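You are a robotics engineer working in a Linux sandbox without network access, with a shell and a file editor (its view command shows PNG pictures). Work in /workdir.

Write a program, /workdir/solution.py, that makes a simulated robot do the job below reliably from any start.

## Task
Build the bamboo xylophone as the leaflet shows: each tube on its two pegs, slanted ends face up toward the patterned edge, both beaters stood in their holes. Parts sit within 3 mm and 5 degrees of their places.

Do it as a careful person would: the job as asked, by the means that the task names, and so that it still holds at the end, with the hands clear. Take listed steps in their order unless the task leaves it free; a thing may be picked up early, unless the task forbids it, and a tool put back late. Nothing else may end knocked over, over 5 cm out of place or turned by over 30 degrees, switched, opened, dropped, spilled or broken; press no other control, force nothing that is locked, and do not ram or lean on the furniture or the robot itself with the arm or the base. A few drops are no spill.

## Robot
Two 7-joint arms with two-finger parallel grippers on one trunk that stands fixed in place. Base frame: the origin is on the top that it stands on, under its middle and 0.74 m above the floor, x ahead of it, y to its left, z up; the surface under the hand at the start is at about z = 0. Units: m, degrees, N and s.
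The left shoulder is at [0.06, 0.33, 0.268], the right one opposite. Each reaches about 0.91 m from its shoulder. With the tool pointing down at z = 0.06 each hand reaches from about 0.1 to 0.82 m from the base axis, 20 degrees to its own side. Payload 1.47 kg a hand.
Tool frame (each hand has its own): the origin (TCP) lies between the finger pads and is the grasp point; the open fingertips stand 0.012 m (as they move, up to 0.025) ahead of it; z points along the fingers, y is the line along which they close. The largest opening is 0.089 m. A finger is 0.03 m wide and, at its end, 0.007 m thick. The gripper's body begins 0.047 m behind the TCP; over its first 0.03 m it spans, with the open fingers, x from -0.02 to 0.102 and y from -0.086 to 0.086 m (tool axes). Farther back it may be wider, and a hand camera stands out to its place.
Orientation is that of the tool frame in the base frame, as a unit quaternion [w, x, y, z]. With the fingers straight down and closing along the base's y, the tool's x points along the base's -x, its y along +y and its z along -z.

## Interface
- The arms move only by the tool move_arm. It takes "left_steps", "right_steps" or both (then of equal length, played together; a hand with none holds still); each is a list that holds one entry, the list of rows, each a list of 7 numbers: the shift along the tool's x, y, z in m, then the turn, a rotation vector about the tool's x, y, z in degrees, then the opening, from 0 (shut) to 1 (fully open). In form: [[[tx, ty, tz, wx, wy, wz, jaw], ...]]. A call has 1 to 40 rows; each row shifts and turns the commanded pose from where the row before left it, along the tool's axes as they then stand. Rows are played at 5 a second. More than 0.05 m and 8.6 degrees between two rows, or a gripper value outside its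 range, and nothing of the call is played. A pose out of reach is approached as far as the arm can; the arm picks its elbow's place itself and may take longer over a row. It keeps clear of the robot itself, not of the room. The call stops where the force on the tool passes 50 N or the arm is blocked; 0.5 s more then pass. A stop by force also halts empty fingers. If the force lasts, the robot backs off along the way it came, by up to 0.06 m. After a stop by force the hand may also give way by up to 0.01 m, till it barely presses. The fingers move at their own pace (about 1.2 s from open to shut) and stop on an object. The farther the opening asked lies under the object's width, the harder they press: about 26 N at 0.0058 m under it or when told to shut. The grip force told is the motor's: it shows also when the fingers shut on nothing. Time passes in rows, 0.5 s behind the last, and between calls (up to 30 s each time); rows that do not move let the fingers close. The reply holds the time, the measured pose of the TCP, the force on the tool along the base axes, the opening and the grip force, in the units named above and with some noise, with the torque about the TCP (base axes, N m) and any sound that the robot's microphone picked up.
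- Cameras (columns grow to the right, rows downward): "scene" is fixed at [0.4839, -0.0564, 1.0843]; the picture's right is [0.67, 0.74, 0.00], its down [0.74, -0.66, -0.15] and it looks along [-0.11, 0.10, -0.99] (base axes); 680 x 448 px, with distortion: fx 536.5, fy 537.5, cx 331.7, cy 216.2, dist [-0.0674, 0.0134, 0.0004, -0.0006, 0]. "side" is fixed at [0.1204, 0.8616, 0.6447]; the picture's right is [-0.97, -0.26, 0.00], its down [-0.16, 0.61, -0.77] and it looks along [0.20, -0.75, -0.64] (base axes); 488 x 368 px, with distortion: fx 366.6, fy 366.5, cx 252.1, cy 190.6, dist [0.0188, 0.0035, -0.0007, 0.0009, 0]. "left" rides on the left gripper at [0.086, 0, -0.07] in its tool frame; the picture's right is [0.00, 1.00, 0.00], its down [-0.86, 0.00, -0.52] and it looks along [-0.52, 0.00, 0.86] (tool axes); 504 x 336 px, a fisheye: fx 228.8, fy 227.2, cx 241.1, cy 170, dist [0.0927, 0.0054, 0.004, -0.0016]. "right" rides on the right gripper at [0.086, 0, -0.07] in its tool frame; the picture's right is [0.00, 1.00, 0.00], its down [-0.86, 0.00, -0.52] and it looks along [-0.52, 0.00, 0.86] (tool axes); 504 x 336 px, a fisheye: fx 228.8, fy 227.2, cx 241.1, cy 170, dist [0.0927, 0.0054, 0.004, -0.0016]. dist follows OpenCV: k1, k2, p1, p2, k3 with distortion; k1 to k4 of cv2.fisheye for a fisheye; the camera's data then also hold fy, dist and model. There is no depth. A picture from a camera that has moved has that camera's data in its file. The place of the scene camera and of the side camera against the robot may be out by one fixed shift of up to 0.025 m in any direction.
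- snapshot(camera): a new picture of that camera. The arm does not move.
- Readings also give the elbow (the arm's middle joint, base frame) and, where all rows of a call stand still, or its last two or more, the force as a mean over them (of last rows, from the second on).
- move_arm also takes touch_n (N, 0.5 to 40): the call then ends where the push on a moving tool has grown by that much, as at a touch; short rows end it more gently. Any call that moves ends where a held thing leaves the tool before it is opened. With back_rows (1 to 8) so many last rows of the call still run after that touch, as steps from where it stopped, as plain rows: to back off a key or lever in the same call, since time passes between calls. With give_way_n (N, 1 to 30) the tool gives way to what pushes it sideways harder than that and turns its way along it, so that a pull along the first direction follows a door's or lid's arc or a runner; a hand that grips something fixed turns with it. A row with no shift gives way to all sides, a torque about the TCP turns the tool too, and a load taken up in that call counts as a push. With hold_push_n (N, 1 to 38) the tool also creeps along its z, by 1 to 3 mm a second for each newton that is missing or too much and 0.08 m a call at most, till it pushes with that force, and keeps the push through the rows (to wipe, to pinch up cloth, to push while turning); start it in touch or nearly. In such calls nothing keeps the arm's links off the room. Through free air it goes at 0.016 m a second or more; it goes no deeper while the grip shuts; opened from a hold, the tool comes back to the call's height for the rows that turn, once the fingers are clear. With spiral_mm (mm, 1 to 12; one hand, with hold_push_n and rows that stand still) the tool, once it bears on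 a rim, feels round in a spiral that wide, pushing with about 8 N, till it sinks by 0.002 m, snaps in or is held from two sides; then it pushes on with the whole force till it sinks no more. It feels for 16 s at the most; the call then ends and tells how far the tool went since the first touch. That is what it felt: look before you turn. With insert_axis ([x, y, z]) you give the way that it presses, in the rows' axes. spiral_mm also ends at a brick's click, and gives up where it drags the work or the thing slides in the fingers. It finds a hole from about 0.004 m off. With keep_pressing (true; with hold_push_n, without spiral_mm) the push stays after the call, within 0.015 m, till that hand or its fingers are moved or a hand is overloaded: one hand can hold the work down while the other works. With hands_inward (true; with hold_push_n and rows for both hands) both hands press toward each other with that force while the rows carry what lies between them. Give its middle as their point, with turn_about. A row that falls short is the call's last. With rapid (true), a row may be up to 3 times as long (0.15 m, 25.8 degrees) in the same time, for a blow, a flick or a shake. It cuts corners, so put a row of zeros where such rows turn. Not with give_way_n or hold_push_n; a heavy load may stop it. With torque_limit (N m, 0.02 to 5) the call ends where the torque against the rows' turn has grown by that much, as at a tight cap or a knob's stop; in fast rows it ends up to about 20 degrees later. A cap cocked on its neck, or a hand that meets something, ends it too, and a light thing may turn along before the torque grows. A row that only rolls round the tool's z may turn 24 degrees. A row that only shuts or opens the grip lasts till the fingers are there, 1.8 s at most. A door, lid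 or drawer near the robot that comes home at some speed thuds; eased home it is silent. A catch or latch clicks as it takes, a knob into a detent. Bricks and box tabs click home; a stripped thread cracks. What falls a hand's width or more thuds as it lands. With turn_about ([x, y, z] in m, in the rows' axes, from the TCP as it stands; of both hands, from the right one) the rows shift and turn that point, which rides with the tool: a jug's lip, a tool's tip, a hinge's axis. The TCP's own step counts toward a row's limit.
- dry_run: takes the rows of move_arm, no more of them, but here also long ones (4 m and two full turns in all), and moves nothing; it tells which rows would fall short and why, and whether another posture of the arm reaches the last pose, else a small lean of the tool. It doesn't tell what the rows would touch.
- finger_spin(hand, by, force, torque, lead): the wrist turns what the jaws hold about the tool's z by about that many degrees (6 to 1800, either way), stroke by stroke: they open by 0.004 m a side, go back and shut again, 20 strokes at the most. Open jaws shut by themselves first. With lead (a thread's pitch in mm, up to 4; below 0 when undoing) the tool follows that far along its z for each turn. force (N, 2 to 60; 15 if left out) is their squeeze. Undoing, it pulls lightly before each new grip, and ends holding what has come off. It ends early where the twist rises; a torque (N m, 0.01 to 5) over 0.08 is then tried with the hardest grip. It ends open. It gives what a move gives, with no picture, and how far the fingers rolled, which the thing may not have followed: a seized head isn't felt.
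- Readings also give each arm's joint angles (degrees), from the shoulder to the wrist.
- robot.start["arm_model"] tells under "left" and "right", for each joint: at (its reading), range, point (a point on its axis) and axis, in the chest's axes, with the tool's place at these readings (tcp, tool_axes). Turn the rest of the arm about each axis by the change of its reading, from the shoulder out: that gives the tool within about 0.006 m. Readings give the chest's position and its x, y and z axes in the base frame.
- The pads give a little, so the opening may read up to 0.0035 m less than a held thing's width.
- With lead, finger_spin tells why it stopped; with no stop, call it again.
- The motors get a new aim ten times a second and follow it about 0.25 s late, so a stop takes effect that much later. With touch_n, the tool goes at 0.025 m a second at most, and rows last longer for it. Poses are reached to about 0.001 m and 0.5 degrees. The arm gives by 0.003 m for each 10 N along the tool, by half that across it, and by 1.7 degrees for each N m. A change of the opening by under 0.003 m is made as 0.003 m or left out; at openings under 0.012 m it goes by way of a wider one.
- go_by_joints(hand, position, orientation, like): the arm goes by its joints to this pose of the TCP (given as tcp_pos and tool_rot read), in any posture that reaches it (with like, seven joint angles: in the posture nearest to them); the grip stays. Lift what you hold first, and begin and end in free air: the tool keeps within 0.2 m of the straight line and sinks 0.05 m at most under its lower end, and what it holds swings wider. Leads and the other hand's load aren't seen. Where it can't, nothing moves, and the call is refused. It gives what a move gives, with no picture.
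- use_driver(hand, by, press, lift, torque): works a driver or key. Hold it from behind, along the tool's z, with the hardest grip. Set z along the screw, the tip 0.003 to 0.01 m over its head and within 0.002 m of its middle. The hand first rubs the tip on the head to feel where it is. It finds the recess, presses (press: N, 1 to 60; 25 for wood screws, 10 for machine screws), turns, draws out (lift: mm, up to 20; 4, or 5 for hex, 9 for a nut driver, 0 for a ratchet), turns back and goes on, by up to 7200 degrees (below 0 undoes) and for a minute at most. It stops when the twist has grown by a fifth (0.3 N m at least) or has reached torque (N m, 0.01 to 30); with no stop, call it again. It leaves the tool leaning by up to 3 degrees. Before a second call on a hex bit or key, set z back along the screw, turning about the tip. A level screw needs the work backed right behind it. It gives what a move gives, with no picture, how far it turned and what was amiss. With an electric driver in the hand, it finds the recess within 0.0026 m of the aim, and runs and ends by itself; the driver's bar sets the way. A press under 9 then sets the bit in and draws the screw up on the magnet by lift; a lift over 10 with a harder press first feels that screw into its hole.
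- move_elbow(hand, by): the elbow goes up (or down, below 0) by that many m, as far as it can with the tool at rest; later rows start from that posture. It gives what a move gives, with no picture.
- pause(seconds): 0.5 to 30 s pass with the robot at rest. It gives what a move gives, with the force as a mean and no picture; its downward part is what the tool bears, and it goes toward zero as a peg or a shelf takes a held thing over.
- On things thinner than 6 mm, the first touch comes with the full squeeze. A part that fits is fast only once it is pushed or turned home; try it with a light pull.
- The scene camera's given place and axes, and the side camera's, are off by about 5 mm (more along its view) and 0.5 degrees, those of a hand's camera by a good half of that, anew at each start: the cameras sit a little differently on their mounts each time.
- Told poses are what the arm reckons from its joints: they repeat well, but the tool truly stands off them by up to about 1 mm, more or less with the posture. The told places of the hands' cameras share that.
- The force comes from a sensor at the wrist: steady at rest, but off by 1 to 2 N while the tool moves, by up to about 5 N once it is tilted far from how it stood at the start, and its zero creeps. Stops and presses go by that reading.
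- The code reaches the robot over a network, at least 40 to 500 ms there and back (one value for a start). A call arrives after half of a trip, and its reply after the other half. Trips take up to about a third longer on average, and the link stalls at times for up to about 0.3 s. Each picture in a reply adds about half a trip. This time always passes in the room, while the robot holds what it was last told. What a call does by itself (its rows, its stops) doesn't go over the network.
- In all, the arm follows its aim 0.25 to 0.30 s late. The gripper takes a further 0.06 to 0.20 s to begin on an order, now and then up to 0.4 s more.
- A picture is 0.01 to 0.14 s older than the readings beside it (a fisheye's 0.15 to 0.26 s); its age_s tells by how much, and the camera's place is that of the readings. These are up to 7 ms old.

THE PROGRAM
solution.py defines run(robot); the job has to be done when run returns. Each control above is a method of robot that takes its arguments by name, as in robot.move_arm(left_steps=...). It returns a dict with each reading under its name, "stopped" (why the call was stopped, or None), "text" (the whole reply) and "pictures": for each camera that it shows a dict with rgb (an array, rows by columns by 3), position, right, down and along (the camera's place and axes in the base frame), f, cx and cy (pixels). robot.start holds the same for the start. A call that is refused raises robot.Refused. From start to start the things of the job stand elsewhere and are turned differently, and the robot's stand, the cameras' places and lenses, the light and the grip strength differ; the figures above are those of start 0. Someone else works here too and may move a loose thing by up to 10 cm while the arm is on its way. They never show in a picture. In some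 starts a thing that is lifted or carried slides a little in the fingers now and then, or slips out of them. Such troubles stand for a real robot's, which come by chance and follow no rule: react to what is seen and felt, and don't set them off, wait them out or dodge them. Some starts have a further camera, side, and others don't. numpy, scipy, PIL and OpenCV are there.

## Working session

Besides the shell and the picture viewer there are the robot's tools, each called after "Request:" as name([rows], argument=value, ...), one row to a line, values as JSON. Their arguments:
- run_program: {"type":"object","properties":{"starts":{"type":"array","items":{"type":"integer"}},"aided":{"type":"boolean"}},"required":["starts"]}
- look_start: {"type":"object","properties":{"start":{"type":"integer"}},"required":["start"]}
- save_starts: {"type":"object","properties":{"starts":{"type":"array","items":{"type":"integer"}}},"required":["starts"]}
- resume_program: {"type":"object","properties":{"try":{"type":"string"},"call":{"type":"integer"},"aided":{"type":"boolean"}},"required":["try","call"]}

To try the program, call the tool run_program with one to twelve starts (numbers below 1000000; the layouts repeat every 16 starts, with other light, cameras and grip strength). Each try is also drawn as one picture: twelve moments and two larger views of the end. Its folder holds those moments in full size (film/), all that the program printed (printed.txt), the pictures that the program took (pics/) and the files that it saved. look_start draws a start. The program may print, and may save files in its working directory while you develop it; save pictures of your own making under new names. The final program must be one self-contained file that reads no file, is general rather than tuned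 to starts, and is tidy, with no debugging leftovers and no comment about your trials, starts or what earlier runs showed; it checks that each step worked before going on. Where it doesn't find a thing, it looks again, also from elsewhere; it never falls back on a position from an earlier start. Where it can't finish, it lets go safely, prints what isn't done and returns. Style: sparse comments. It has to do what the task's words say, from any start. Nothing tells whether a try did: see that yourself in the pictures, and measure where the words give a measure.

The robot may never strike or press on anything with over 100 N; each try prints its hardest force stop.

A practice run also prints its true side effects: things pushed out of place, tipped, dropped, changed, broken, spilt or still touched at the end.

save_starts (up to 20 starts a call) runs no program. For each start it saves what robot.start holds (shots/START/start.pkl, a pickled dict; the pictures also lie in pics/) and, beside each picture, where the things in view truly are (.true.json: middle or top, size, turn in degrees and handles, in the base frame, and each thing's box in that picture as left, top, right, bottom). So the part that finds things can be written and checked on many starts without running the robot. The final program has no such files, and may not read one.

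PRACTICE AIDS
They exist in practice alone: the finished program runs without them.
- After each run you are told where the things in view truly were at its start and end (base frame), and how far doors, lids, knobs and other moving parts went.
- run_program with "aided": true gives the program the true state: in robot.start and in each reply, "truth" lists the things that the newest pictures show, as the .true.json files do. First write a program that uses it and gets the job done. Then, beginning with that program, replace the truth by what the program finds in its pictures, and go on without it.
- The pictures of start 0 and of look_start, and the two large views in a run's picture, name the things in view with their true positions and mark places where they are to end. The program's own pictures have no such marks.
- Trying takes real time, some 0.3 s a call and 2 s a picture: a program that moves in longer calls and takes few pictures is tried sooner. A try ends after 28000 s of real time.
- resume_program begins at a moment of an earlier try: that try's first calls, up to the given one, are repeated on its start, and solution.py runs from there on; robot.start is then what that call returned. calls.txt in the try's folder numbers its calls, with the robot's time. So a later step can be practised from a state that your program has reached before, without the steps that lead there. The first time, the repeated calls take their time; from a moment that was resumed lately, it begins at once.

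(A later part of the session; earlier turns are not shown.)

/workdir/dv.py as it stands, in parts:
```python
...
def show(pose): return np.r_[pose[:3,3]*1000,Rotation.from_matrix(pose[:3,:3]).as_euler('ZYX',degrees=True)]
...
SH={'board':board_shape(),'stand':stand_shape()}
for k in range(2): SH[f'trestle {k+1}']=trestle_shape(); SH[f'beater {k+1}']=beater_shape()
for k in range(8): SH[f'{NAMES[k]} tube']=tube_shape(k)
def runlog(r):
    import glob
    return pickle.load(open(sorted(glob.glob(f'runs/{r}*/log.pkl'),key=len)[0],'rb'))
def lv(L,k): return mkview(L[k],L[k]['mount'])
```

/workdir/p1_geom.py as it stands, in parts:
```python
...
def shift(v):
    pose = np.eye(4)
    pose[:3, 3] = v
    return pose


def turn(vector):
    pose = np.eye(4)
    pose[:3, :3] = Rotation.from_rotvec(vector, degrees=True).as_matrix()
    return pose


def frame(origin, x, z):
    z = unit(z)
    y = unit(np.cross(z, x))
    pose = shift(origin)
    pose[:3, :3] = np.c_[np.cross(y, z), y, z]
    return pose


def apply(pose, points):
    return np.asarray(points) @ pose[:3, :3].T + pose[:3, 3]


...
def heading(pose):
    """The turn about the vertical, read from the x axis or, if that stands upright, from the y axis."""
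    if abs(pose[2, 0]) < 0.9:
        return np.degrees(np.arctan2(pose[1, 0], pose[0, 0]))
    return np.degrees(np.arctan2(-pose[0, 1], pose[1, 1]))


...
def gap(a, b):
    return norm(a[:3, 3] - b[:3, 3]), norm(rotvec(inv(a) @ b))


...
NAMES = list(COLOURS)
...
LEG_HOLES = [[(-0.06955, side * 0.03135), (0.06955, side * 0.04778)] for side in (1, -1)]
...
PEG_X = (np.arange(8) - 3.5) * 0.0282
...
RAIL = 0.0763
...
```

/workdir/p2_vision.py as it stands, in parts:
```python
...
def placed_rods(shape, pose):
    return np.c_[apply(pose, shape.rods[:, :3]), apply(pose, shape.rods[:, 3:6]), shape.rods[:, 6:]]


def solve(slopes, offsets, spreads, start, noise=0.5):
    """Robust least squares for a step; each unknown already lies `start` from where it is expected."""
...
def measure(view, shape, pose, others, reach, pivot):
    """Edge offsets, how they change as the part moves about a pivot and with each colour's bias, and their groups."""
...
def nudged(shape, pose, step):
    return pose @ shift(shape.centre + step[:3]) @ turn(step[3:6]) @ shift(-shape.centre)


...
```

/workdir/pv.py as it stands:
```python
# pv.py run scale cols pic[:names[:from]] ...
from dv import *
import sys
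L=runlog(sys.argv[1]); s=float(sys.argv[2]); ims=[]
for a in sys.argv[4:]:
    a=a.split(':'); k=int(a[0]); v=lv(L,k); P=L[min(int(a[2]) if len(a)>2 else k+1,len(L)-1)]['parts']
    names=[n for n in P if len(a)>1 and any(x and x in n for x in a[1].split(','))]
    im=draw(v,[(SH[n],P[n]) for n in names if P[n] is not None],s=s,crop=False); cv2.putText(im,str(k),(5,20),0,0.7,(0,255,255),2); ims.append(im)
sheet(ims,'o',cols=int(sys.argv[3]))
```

```bash
cd /workdir && sed -n '/== purple tube 307/,/== blue/p;/== teal/,/== green/p' runs/008_start5/dev.txt | grep -v '^left\|^right\|^chest\|options\|dry' | cut -c1-125; python3 pv.py 008_start5 1.6 2 44:purple,trestle 45 59:teal,trestle 60
```

```text
== purple tube 307.4 350.8
   plan True left [ -0.    0.   19.3 180.    0.  180. ] 0.7 [80.88  8.57 -0.07 83.18  0.34 88.3  81.  ] [ 41.86  23.51  -4.01
   plan True left [  0.   -0.   19.3  -0.    0.  180. ] 1.11 [ 80.88   8.57  -0.07  83.18   0.34  88.3  -99.  ] [ 78.38  32.2
   plan True left [ -6.55   0.    22.32 180.    15.   180.  ] 2.19 [70.86 11.94  2.78 79.37 14.16 92.98 74.  ] [ 48.78  30.92
   [pic 40 t=373]   recheck purple tube [ 0.06  0.13 -0.17  0.14 -0.03 -0.44] [0.88 0.91 0.81]
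   [pic 41 t=376]   recheck purple tube [ 0.12 -0.14 -0.02  0.03 -0.06  0.31] [0.88 0.91 0.87]
   at pick [-0.64  0.34  0.1   0.13  0.26  0.07] [-0.3 -0.1  0.1]
   gripped 0.0181 [ 0.2 -0.1  0.4] [-0.55  0.24  0.08  0.13 -0.31  0.07]
   [pic 42 t=386]   held [ 0.51 -0.07  0.18 -0.41  0.59  0.51] [0.86 0.91 0.88] 0.0181
   [pic 43 t=397]   held [-0.12 -0.04  0.07  0.09  0.06 -0.44] [0.83 0.91 0.88] 0.0181
   recheck board [-0.6   0.43  0.5  -0.06 -0.04 -0.01] [0.85 0.74 0.55]
   recheck board [ 0.2  -0.02 -0.15  0.08  0.01  0.03] [0.94 0.87 0.  ]
   recheck trestle 1 [-0.13  0.54  0.27 -0.19 -0.01  0.05] [0.77 0.7  0.  ]
   recheck trestle 2 [ 0.07  0.5   0.18 -0.16 -0.07 -0.1 ] [0.81 0.64 0.  ]
   align [-0.07  0.86 10.15  0.16 -0.05 -0.42]
   [pic 44 t=401]   held [ 0.02 -0.06 -0.01 -0.05 -0.02  0.02] [0.83 0.91 0.88] 0.0181
   recheck board [-0.1   0.21  0.72  0.13 -0.11  0.08] [0.84 0.75 0.45]
   recheck board [ 0.19 -0.13 -0.17 -0.05  0.01 -0.01] [0.9  0.86 0.  ]
   recheck trestle 1 [-0.18  0.52  0.26 -0.08 -0.01  0.1 ] [0.8 0.7 0. ]
   recheck trestle 2 [-0.07  0.56  0.21 -0.16 -0.09 -0.24] [0.8  0.55 0.  ]
   align [-0.18  0.08 -0.09  0.21 -0.01  0.08]
   off [ -5.14  -0.67 -21.45  -0.2   -0.03  -0.12] stopped in row 8 (left hand): the force on the tool changed by as much as 
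   down 20.0 [ 2.09 -0.43  5.13 -0.01 -0.08  0.08] [-0.1  0.   0.5] stopped in row 8 (left hand): the force on the tool chang
   [pic 45 t=405]   spiral 19.6 [ 1.93  0.9   5.58 -0.8   0.22  0.47] [ 1.3 -0.5  6.3] None ight_wrist_force: [0.0, 0.3, 0.3]
the left tool went since the first touch: [-0.0018, 0.0005, -0.0001]
   off [ 1.02  1.32  4.97  1.03 -0.39 -0.29] None
   [pic 46 t=429]   recheck board [-0.55  0.09  0.87 -0.   -0.08  0.21] [0.84 0.78 0.13]
   recheck board [ 0.57  0.08 -0.25 -0.04 -0.   -0.01] [0.88 0.77 0.  ]
   recheck trestle 1 [-0.61  0.37  0.22 -0.17 -0.04 -0.08] [0.84 0.63 0.  ]
   recheck trestle 2 [-0.57  0.27  0.11  0.07 -0.04 -0.07] [0.81 0.71 0.  ]
   recheck purple tube [ 1.75 -0.68 -0.1  -0.15  0.05 -0.39] [0.9  0.79 0.86]
== blue tube 307.4 428.8
== teal tube 307.4 483.5
   plan True left [ -6.55   0.    22.32 180.    15.   180.  ] 1.71 [-23.   -32.58   1.98 121.88  -7.12 102.99 -34.  ] [ 16.62
   [pic 54 t=498]   recheck teal tube [ 0.47  0.52 -0.86 -0.45  0.    0.74] [0.89 0.91 0.55]
   [pic 55 t=501]   recheck teal tube [ 0.63 -0.03 -0.56  0.03 -0.16  0.  ] [0.88 0.91 0.64]
   at pick [-0.79 -0.03 -0.31 -0.21  0.35  0.04] [-0.1  0.1  0.2]
   gripped 0.0181 [-0.1 -0.1 -0.1] [-0.74 -0.09  0.71 -0.19 -0.23 -0.01]
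   [pic 56 t=510]   held [ 0.6  -0.13  0.63 -0.07  0.17  0.24] [0.9  0.91 0.85] 0.0181
   [pic 57 t=520]   held [-0.19 -0.07  0.12  0.03  0.08 -0.44] [0.88 0.91 0.88] 0.0181
   recheck board [-0.41  0.45  1.48  0.04  0.32  0.18] [0.81 0.79 0.62]
   recheck board [ 0.3   0.09 -0.18 -0.04 -0.03 -0.04] [0.81 0.   0.  ]
   recheck trestle 1 [-1.45  0.19  0.05 -0.11 -0.03  0.16] [0.82 0.62 0.  ]
   recheck trestle 2 [-0.96  0.43 -0.04 -0.17 -0.05  0.23] [0.78 0.74 0.  ]
   align [ 1.03  0.1  10.29 -0.08 -0.16 -0.39]
   [pic 58 t=523]   held [ 0.01 -0.04  0.   -0.04 -0.01 -0.15] [0.9  0.91 0.88] 0.0181
   recheck board [-0.36  0.29  1.59 -0.02  0.38  0.17] [0.8  0.72 0.48]
   recheck board [-0.18 -0.19  0.01  0.09 -0.01 -0.03] [0.81 0.   0.  ]
   recheck trestle 1 [-1.06  0.32 -0.12 -0.34 -0.05  0.12] [0.77 0.65 0.  ]
   recheck trestle 2 [-0.77  0.59 -0.16 -0.21 -0.04  0.39] [0.77 0.56 0.  ]
   align [ 1.13  0.57  0.51 -0.09 -0.05 -0.05]
   [pic 59 t=527]   held [-0.   -0.02 -0.04 -0.06  0.01  0.1 ] [0.9  0.91 0.88] 0.0181
   recheck board [ 0.34 -0.15  1.37  0.    0.31  0.08] [0.8  0.72 0.64]
   recheck board [ 0.17  0.08 -0.18 -0.1  -0.03 -0.03] [0.81 0.   0.  ]
   recheck trestle 1 [-1.19  0.06 -0.03 -0.12 -0.07  0.21] [0.79 0.62 0.  ]
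   recheck trestle 2 [-0.84  0.49 -0.09 -0.15 -0.03  0.32] [0.81 0.59 0.  ]
   align [ 0.    0.35  0.63 -0.06  0.04 -0.04]
   off [ -5.3    0.21 -20.76   0.07  -0.05   0.07] stopped in row 7 (left hand): the force on the tool changed by as much as 
   down 19.1 [ 2.07 -0.31  6.8  -0.    0.   -0.  ] [-0.3  0.2  0.5] stopped in row 7 (left hand): the force on the tool chang
   [pic 60 t=532]   spiral -1.8 [ 1.98 -0.14 28.44  0.31  0.02 -0.45] [0.1 0.  0.1] stopped in row 3 (left hand): it sank and
the left tool went since the first touch: [0.0004, 0.0062, -0.0209]
stopped in row 3 (left hand): it sank and bears again, or is held from two sides; the commanded pose is now the measured one
   [pic 61 t=544]   recheck board [ 0.88 -0.5   1.62 -0.1   0.26 -0.12] [0.81 0.64 0.48]
   recheck board [ 0.03  0.44 -0.44 -0.17 -0.   -0.03] [0.91 0.   0.  ]
   recheck trestle 1 [-1.32 -0.33  0.2   0.02 -0.06  0.33] [0.79 0.6  0.  ]
   recheck trestle 2 [-0.82 -0.15  0.03  0.   -0.02  0.6 ] [0.81 0.75 0.  ]
   recheck teal tube [ 2.56  0.   -0.39  0.33  0.35 -0.22] [0.91 0.73 0.85]
== green tube 307.4 543.5
```

View /workdir/v/o.png

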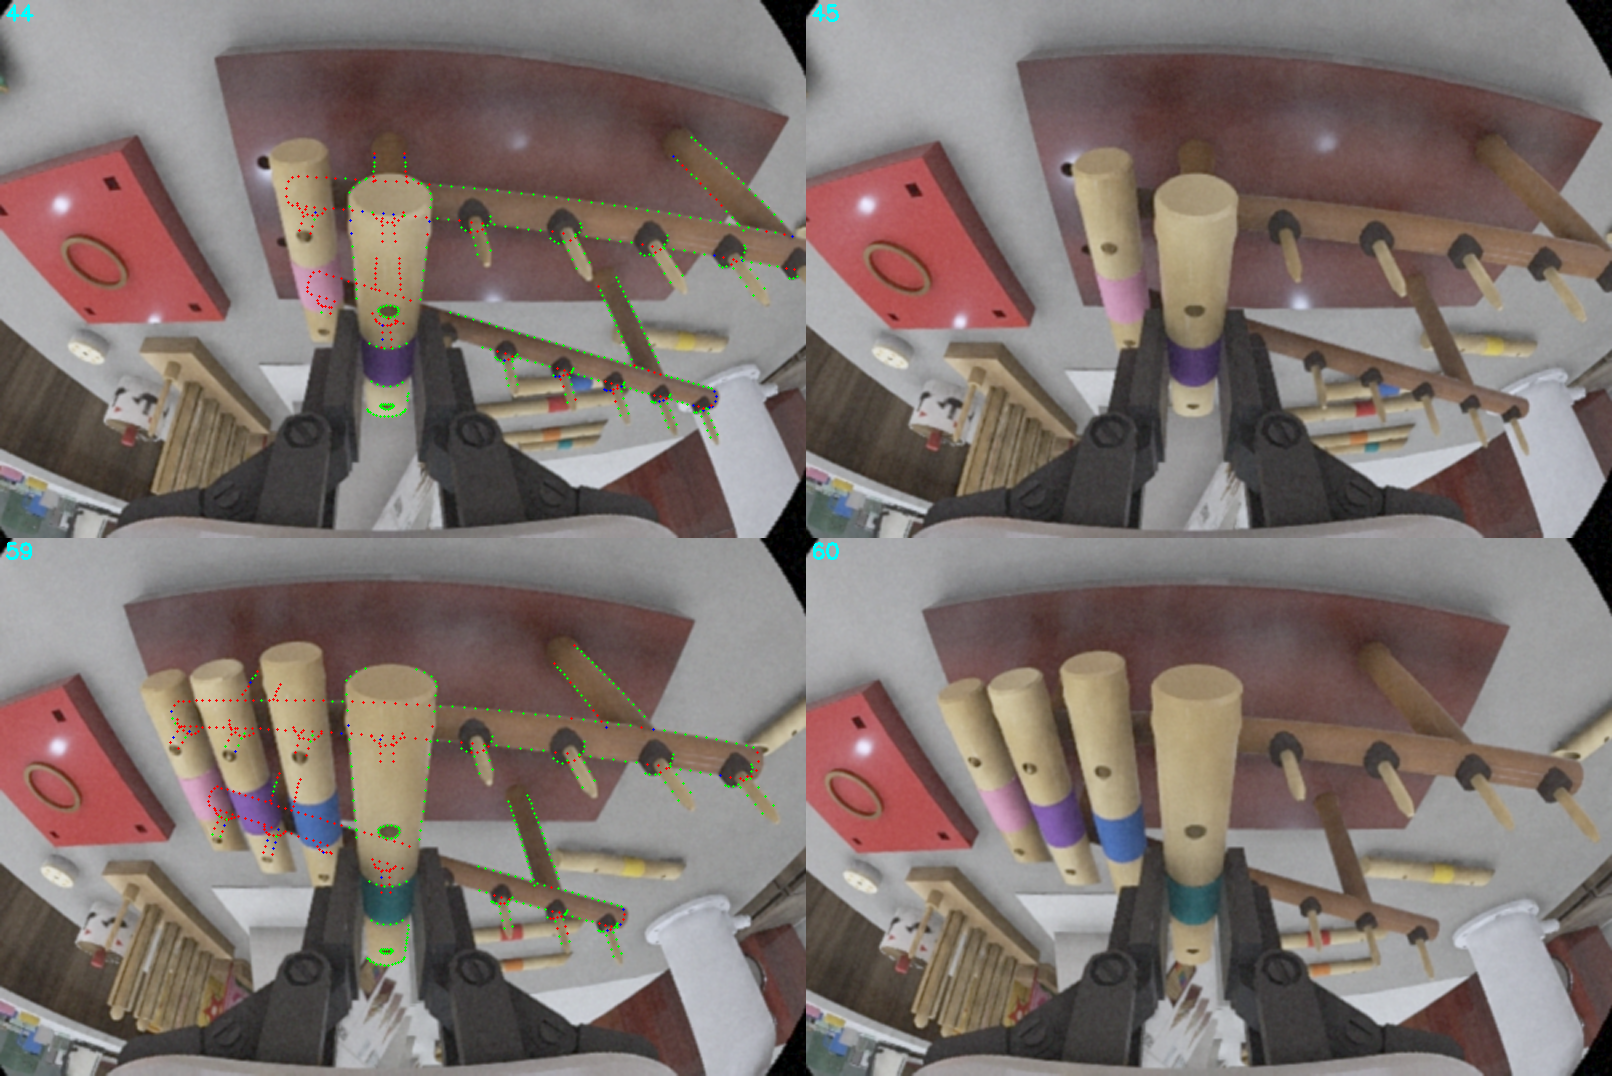

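```bash
cd /workdir && cat > e14.py <<'E'
from dv import *
def flat(pose): return shift(pose[:3, 3] * (1, 1, 0)) @ turn(Z * heading(pose))
ends=[np.c_[h,(0,0)] for h in LEG_HOLES]; TS=[frame(p.mean(0),p[1]-p[0],Z) for p in ends]
def tubeseat(k): return frame([apply(TS[0],[PEG_X[k],0,0])[0],0,0.066+0.008*k],-Y,Z)
for run,lo,hi in (('008_start1',33,86),('008_start5',62,90),('008_start2',34,82)):
    L=runlog(run); B=flat(L[lo]['parts']['board'])
    for arm in ('left','right'):
        V=[];O=[]
        for k in range(lo,hi):
            if L[k]['name']==arm and norm(L[k]['pose'][arm][0][:2]-B[:2,3])<0.13:
                P=L[min(k+1,len(L)-1)]['parts']; V.append(lv(L,k)); V[-1].P=P
        if not V: continue
        def multi(name,shape,pose,sp,need=None):
            spreads=np.r_[np.array(sp[:3])/1000,sp[3:],[0.2]*len(NAMES)]; moved=np.zeros(len(spreads))
            VV=[v for v in V if need is None or norm((inv(B)@v.P[name])[:3,3]-need[:3,3])<0.004]
            if not VV: return None,0,0
            for reach in (4,3,2,2):
                d=[measure(v,shape,pose,np.vstack([placed_rods(SH[m],p) for m,p in v.P.items() if m!=name]),reach,pose@shift(shape.centre)) for v in VV]
                off,sl,bi,g=map(np.concatenate,zip(*d)); f=~np.isnan(off)
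                st,rest=solve(np.c_[sl,bi][f],off[f],spreads,moved); moved[:6]+=st[:6]; pose=nudged(shape,pose,st)
            return pose,len(VV),st[6:]
        b,n,bias=multi('board',SH['board'],B,(5,5,5,1,1,2)); print(run,arm,n,'board',show(b),bias[[NAMES.index('board'),-1]])
        for t in (1,2):
            nom=min(TS,key=lambda s:gap(b@s,V[0].P[f'trestle {t}'])[0]); c=shift(RAIL*Z)
            p,n,bias=multi(f'trestle {t}',SH['trestle 1'],b@nom,(5,5,5,2,1,2)); print('    trestle',show(inv(b@nom@c)@p@c),bias[8:12])
        for k in range(0,8,2):
            nm=f'{NAMES[k]} tube'; p,n,bias=multi(nm,SH[nm],b@tubeseat(k),(5,5,5,5,1,2),tubeseat(k))
            if n: print('    ',nm,n,show(inv(b@tubeseat(k))@p),bias[[k,8,-1]])
E
python3 e14.py
```

```text
008_start1 left 18 board [ 293.57   71.21    0.11 -167.8     0.07   -0.02] [-0.17 -0.44]
    trestle [-0.34  0.04  0.04 -0.11 -0.36  0.27] [-0.04 -0.02  0.    0.06]
    trestle [-0.41 -0.22  0.64  0.1  -0.25 -0.15] [-0.01  0.06  0.   -0.06]
     pink tube 15 [-0.45 -1.17  0.29  0.18  0.03 -0.78] [ 0.06 -0.17 -0.  ]
     blue tube 10 [ 0.25 -0.93 -0.13  0.33  0.24  0.81] [ 0.18  0.12 -0.27]
     green tube 5 [-1.17 -0.72  1.21  0.14  0.36 -0.54] [ 0.05 -0.04 -0.1 ]
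     orange tube 2 [-0.69 -1.55  0.19  0.02  0.15  0.06] [ 0.12  0.05 -0.02]
008_start1 right 12 board [ 293.03   71.64    0.48 -167.44   -0.14   -0.25] [-0.07  0.  ]
    trestle [-0.21  0.49  1.17 -0.47 -0.11  0.21] [ 0.1   0.24  0.   -0.13]
    trestle [-0.22  0.26  0.55 -0.27 -0.24 -0.31] [-0.02 -0.04  0.    0.05]
     pink tube 12 [-0.   -1.37 -0.32 -0.32  0.3   0.01] [ 0.16 -0.02 -0.17]
     blue tube 10 [ 0.08 -0.42  0.36 -0.08  0.5  -2.44] [-0.01 -0.17 -0.19]
     green tube 8 [-0.11 -0.48  0.33 -0.25  0.6   0.09] [ 0.04 -0.04 -0.12]
     orange tube 5 [-0.06 -0.96  0.27 -0.25  0.31 -0.33] [ 0.3   0.14 -0.1 ]
008_start5 left 13 board [433.93 -11.22  -0.37 173.42  -0.06   0.02] [-0.04  0.  ]
    trestle [-0.63  0.65  2.44 -0.06  0.09  0.26] [-0.02  0.1   0.   -0.31]
    trestle [ 0.17 -0.14  0.63 -0.18  0.14 -0.11] [-0.1   0.02  0.    0.15]
     pink tube 13 [ 0.11 -0.26  0.93 -0.09  0.24 -1.7 ] [-0.01 -0.29 -0.12]
     blue tube 13 [-0.29 -0.33  1.37 -0.52  0.54 -1.  ] [ 0.02 -0.11 -0.2 ]
     green tube 12 [-0.05 -1.14  0.44 -0.11  0.09  0.34] [ 0.08  0.01 -0.2 ]
     orange tube 7 [-0.6  -0.18  0.79  0.18 -0.06 -0.13] [0.19 0.07 0.06]
008_start5 right 3 board [433.59 -13.69  -1.54 173.01  -0.27  -1.2 ] [-0.03  0.08]
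    trestle [-1.72 -5.71  3.7   0.55  0.09  0.7 ] [-0.06  0.07  0.    0.01]
    trestle [ 2.64  3.98 -3.26 -3.3   0.93  1.01] [ 0.   -0.15  0.   -0.04]
     pink tube 3 [ 5.42 -1.32  1.42  1.38  0.55 -1.91] [ 0.16  0.02 -0.19]
     blue tube 3 [ 5.25 -1.15  1.63  1.04  0.67 -1.93] [ 0.1   0.01 -0.13]
     green tube 3 [ 4.61 -0.91  1.41  0.84  0.57 -1.55] [ 0.17  0.02 -0.12]
008_start2 left 21 board [438.25  -4.69  -0.16  21.89   0.15  -0.06] [ 0.05 -0.3 ]
    trestle [ 0.36  0.11  0.33 -0.3  -0.16 -0.07] [-0.02  0.08  0.   -0.02]
    trestle [ 0.62  0.1   0.6  -0.18 -0.13  0.1 ] [-0.01  0.06  0.   -0.01]
     pink tube 20 [-0.35 -0.47  0.58  0.37 -0.74 -1.32] [-0.   -0.3  -0.13]
     blue tube 14 [-0.25 -0.4   0.36  0.73 -0.24 -1.31] [ 0.02 -0.16 -0.02]
     green tube 10 [ 0.44  0.27  0.44  0.29 -0.22  0.49] [ 0.09 -0.03  0.12]
     orange tube 2 [-1.5   1.15  3.41  0.03  0.63 -0.52] [-0.02 -0.15 -0.16]
008_start2 right 6 board [437.79  -3.4    0.12  22.05   0.12  -0.09] [-0.02  0.01]
    trestle [ 0.84 -1.   -0.55  0.   -0.5  -0.39] [-0.11  0.05  0.    0.11]
    trestle [ 0.5  -0.18  0.85 -0.29 -0.3   0.1 ] [ 0.04  0.15  0.   -0.14]
     pink tube 6 [ 0.15 -0.66 -0.8  -0.14  0.32 -2.16] [ 0.16 -0.07  0.01]
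     blue tube 5 [-0.93  0.91  0.82 -0.27  1.06 -0.63] [ 0.02 -0.07 -0.15]
     green tube 3 [ 0.63  0.44 -0.42  0.45 -0.04 -0.56] [-0.03 -0.09 -0.01]
     orange tube 3 [ 0.29  1.13  0.24  0.02 -0.01 -1.02] [ 0.14  0.06 -0.06]
```

View /workdir/runs/008_start5/film.png

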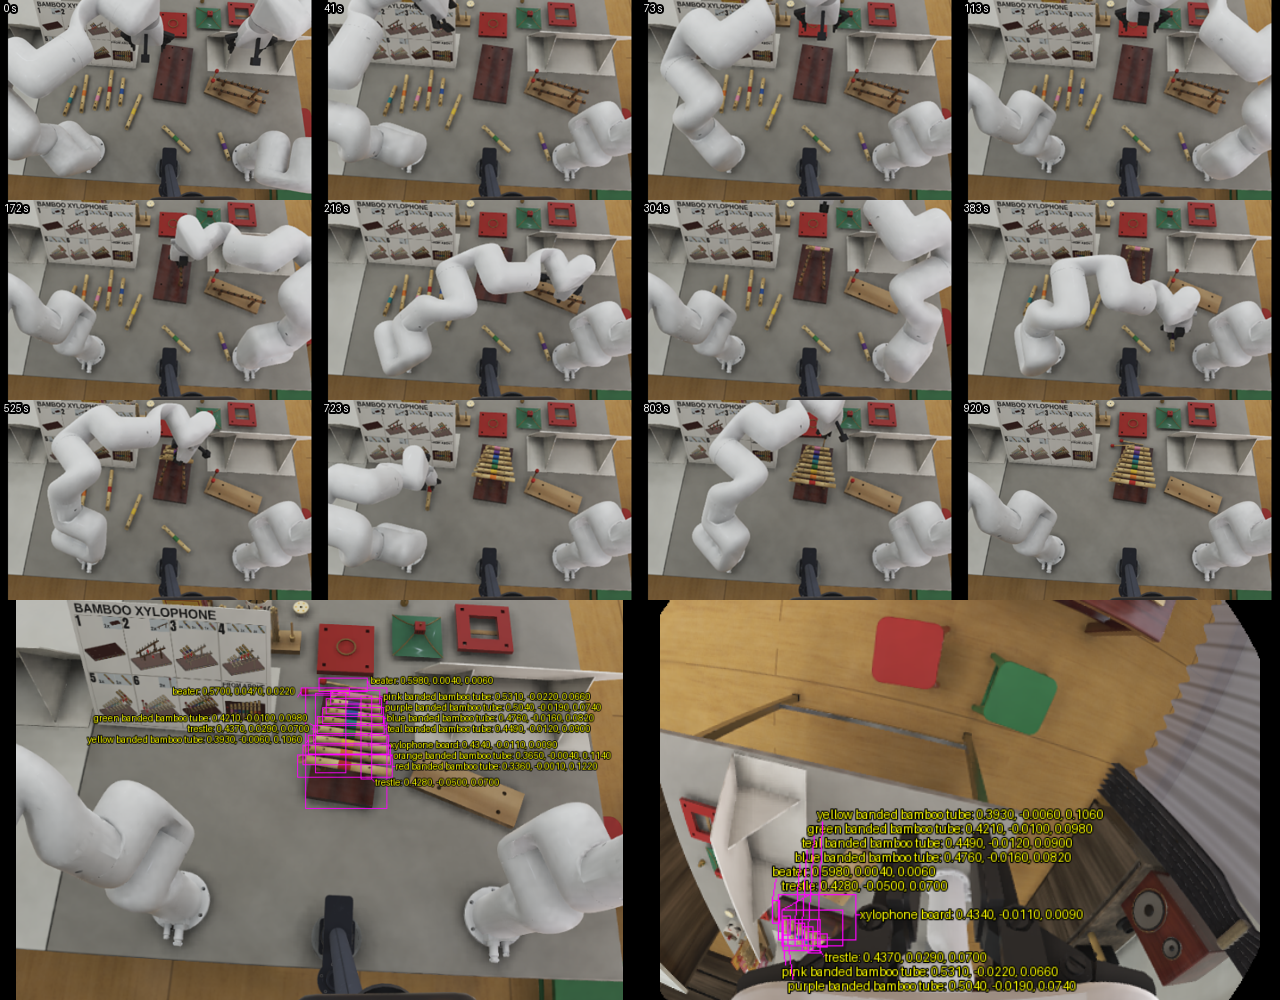

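```bash
cd /workdir && sed -n '/groups/,/== trestle 2/p' runs/008_start2/dev.txt | grep -v '^left\|^right\|^chest\|options\|dry\|tube\|beater' | cut -c1-150; python3 pv.py 008_start2 1.6 2 18:trestle\ 1,board 21:trestle\ 1,board
```

```text
   [pic 7 t=44]   [pic 8 t=48]   [pic 9 t=56]   [pic 10 t=60]   groups [-0.22  0.01 -0.48 -0.03  0.04 -0.08 -0.07  0.15 -0.01 -0.05  0.01 -0.01] 0.091
   mount left [-0.16 -0.4  -1.87 -0.02 -0.03 -0.24] [437.64  -4.32   0.    23.05   0.01  -0.  ] 0.9925023430178069
   [pic 11 t=72]   [pic 12 t=75]   [pic 13 t=84]   [pic 14 t=88]   groups [ 0.14  0.6  -0.52  0.03  0.07  0.06 -0.26  0.16  0.16  0.07  0.06 -0.02] 0.
   mount right [-2.86  3.89 -5.14  0.12  0.15  0.16] [437.37  -3.32  -0.07  23.17   0.02   0.01] 0.9947862356621481
   trestle 1 [ 394.56 -335.66    0.37  -79.34   -0.02   -0.16] [0.74 0.58 0.  ]
   trestle 2 [ 347.86 -344.52    0.24  -79.2     0.02    0.29] [0.71 0.53 0.  ]
== trestle 1 87.5 66.4
   plan True right [  0.    -0.    91.28  -0.     0.   180.  ] 0.29 [ -2.1  -26.91   0.88 119.16   0.34  87.9   78.  ] [ 22.6   12.    14.28 121.87  -
   [pic 15 t=116]   recheck trestle 1 [-0.62  0.26  0.8  -0.16  0.15  0.14] [0.77 0.7  0.  ]
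   [pic 16 t=119]   recheck trestle 1 [ 0.34 -0.12  0.1  -0.01 -0.   -0.01] [0.73 0.75 0.  ]
   at pick [ 0.16  0.09  0.15 -0.06  0.11 -0.13] [0.  0.  0.2]
   gripped 0.0112 [0.  0.  0.4] [ 0.14  0.19  0.15 -0.06  0.11 -0.13]
   [pic 17 t=126]   held [-0.13 -0.27  0.01  0.24  0.13  0.24] [0.61 0.48 0.  ] 0.0112
   [pic 18 t=134]   held [ 0.65  0.17  0.78 -0.   -0.33  0.2 ] [0.73 0.51 0.  ] 0.0112
   recheck board [-0.2   0.2   0.12  0.03  0.07 -0.02] [0.92 0.91 0.  ]
   recheck board [ 0.    0.    0.01  0.    0.02 -0.01] [0.92 0.91 0.  ]
   align [-1.04 15.17 10.51 -0.19 -0.24  0.25]
   [pic 19 t=137]   held [ 0.16  0.    0.2   0.02 -0.08  0.02] [0.69 0.48 0.  ] 0.0112
   recheck board [-0.4  -0.3   0.27 -0.09  0.02 -0.03] [0.95 0.91 0.  ]
   recheck board [ 0.01 -0.    0.03  0.    0.01 -0.01] [0.95 0.91 0.  ]
   align [ 1.    0.36  0.22 -0.07 -0.25  0.28]
   [pic 20 t=139]   held [-0.04 -0.01 -0.03 -0.01  0.03 -0.05] [0.7 0.5 0. ] 0.0112
   recheck board [ 0.01  0.01  0.27  0.    0.03 -0.03] [0.95 0.91 0.  ]
   recheck board [ 0.01 -0.    0.03  0.    0.01 -0.01] [0.95 0.91 0.  ]
   align [ 0.91  0.28  0.2  -0.09 -0.22  0.22]
   [pic 21 t=142]   held [ 0.1   0.02  0.11  0.01 -0.05  0.04] [0.69 0.5  0.  ] 0.0112
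   recheck board [-0.02  0.03  0.25 -0.    0.03 -0.03] [0.95 0.91 0.  ]
   recheck board [ 0.01 -0.    0.03  0.    0.01 -0.01] [0.95 0.91 0.  ]
   align [ 1.1   0.33  0.33 -0.08 -0.28  0.26]
   off [  0.38   0.7  -16.05   0.08  -0.13  -0.15] stopped in row 4 (right hand): the force on the tool changed by as much as was asked; the commanded
   down 13.7 [ 0.76  0.93  3.61 -0.   -0.4  -0.41] [ 0.4  0.1 -0.1] stopped in row 4 (right hand): the force on the tool changed by as much as was a
   [pic 22 t=146]   spiral -0.3 [ 2.39  2.36 17.62  1.04 -0.34  0.04] [-2.7  2.5  6.9] None ht_wrist_force: [-2.7, 2.5, 6.9]
the right tool went since the first touch: [0.0019, -0.0016, -0.0021]
   off [-0.83  2.62  3.22  0.   -0.05 -0.34] None
   [pic 23 t=169]   recheck board [ 1.27 -0.65  0.47 -1.    0.09  0.06] [0.9  0.77 0.  ]
   recheck board [-0.05  0.1  -0.13 -0.09 -0.04 -0.  ] [0.95 0.91 0.  ]
   recheck trestle 1 [ 0.11 -0.14  0.18  0.1   0.03 -0.12] [0.87 0.66 0.  ]
   recheck trestle 1 [ 0.11 -0.    0.45  0.01 -0.03  0.  ] [0.86 0.66 0.  ]
== trestle 2 169.1 66.4
```

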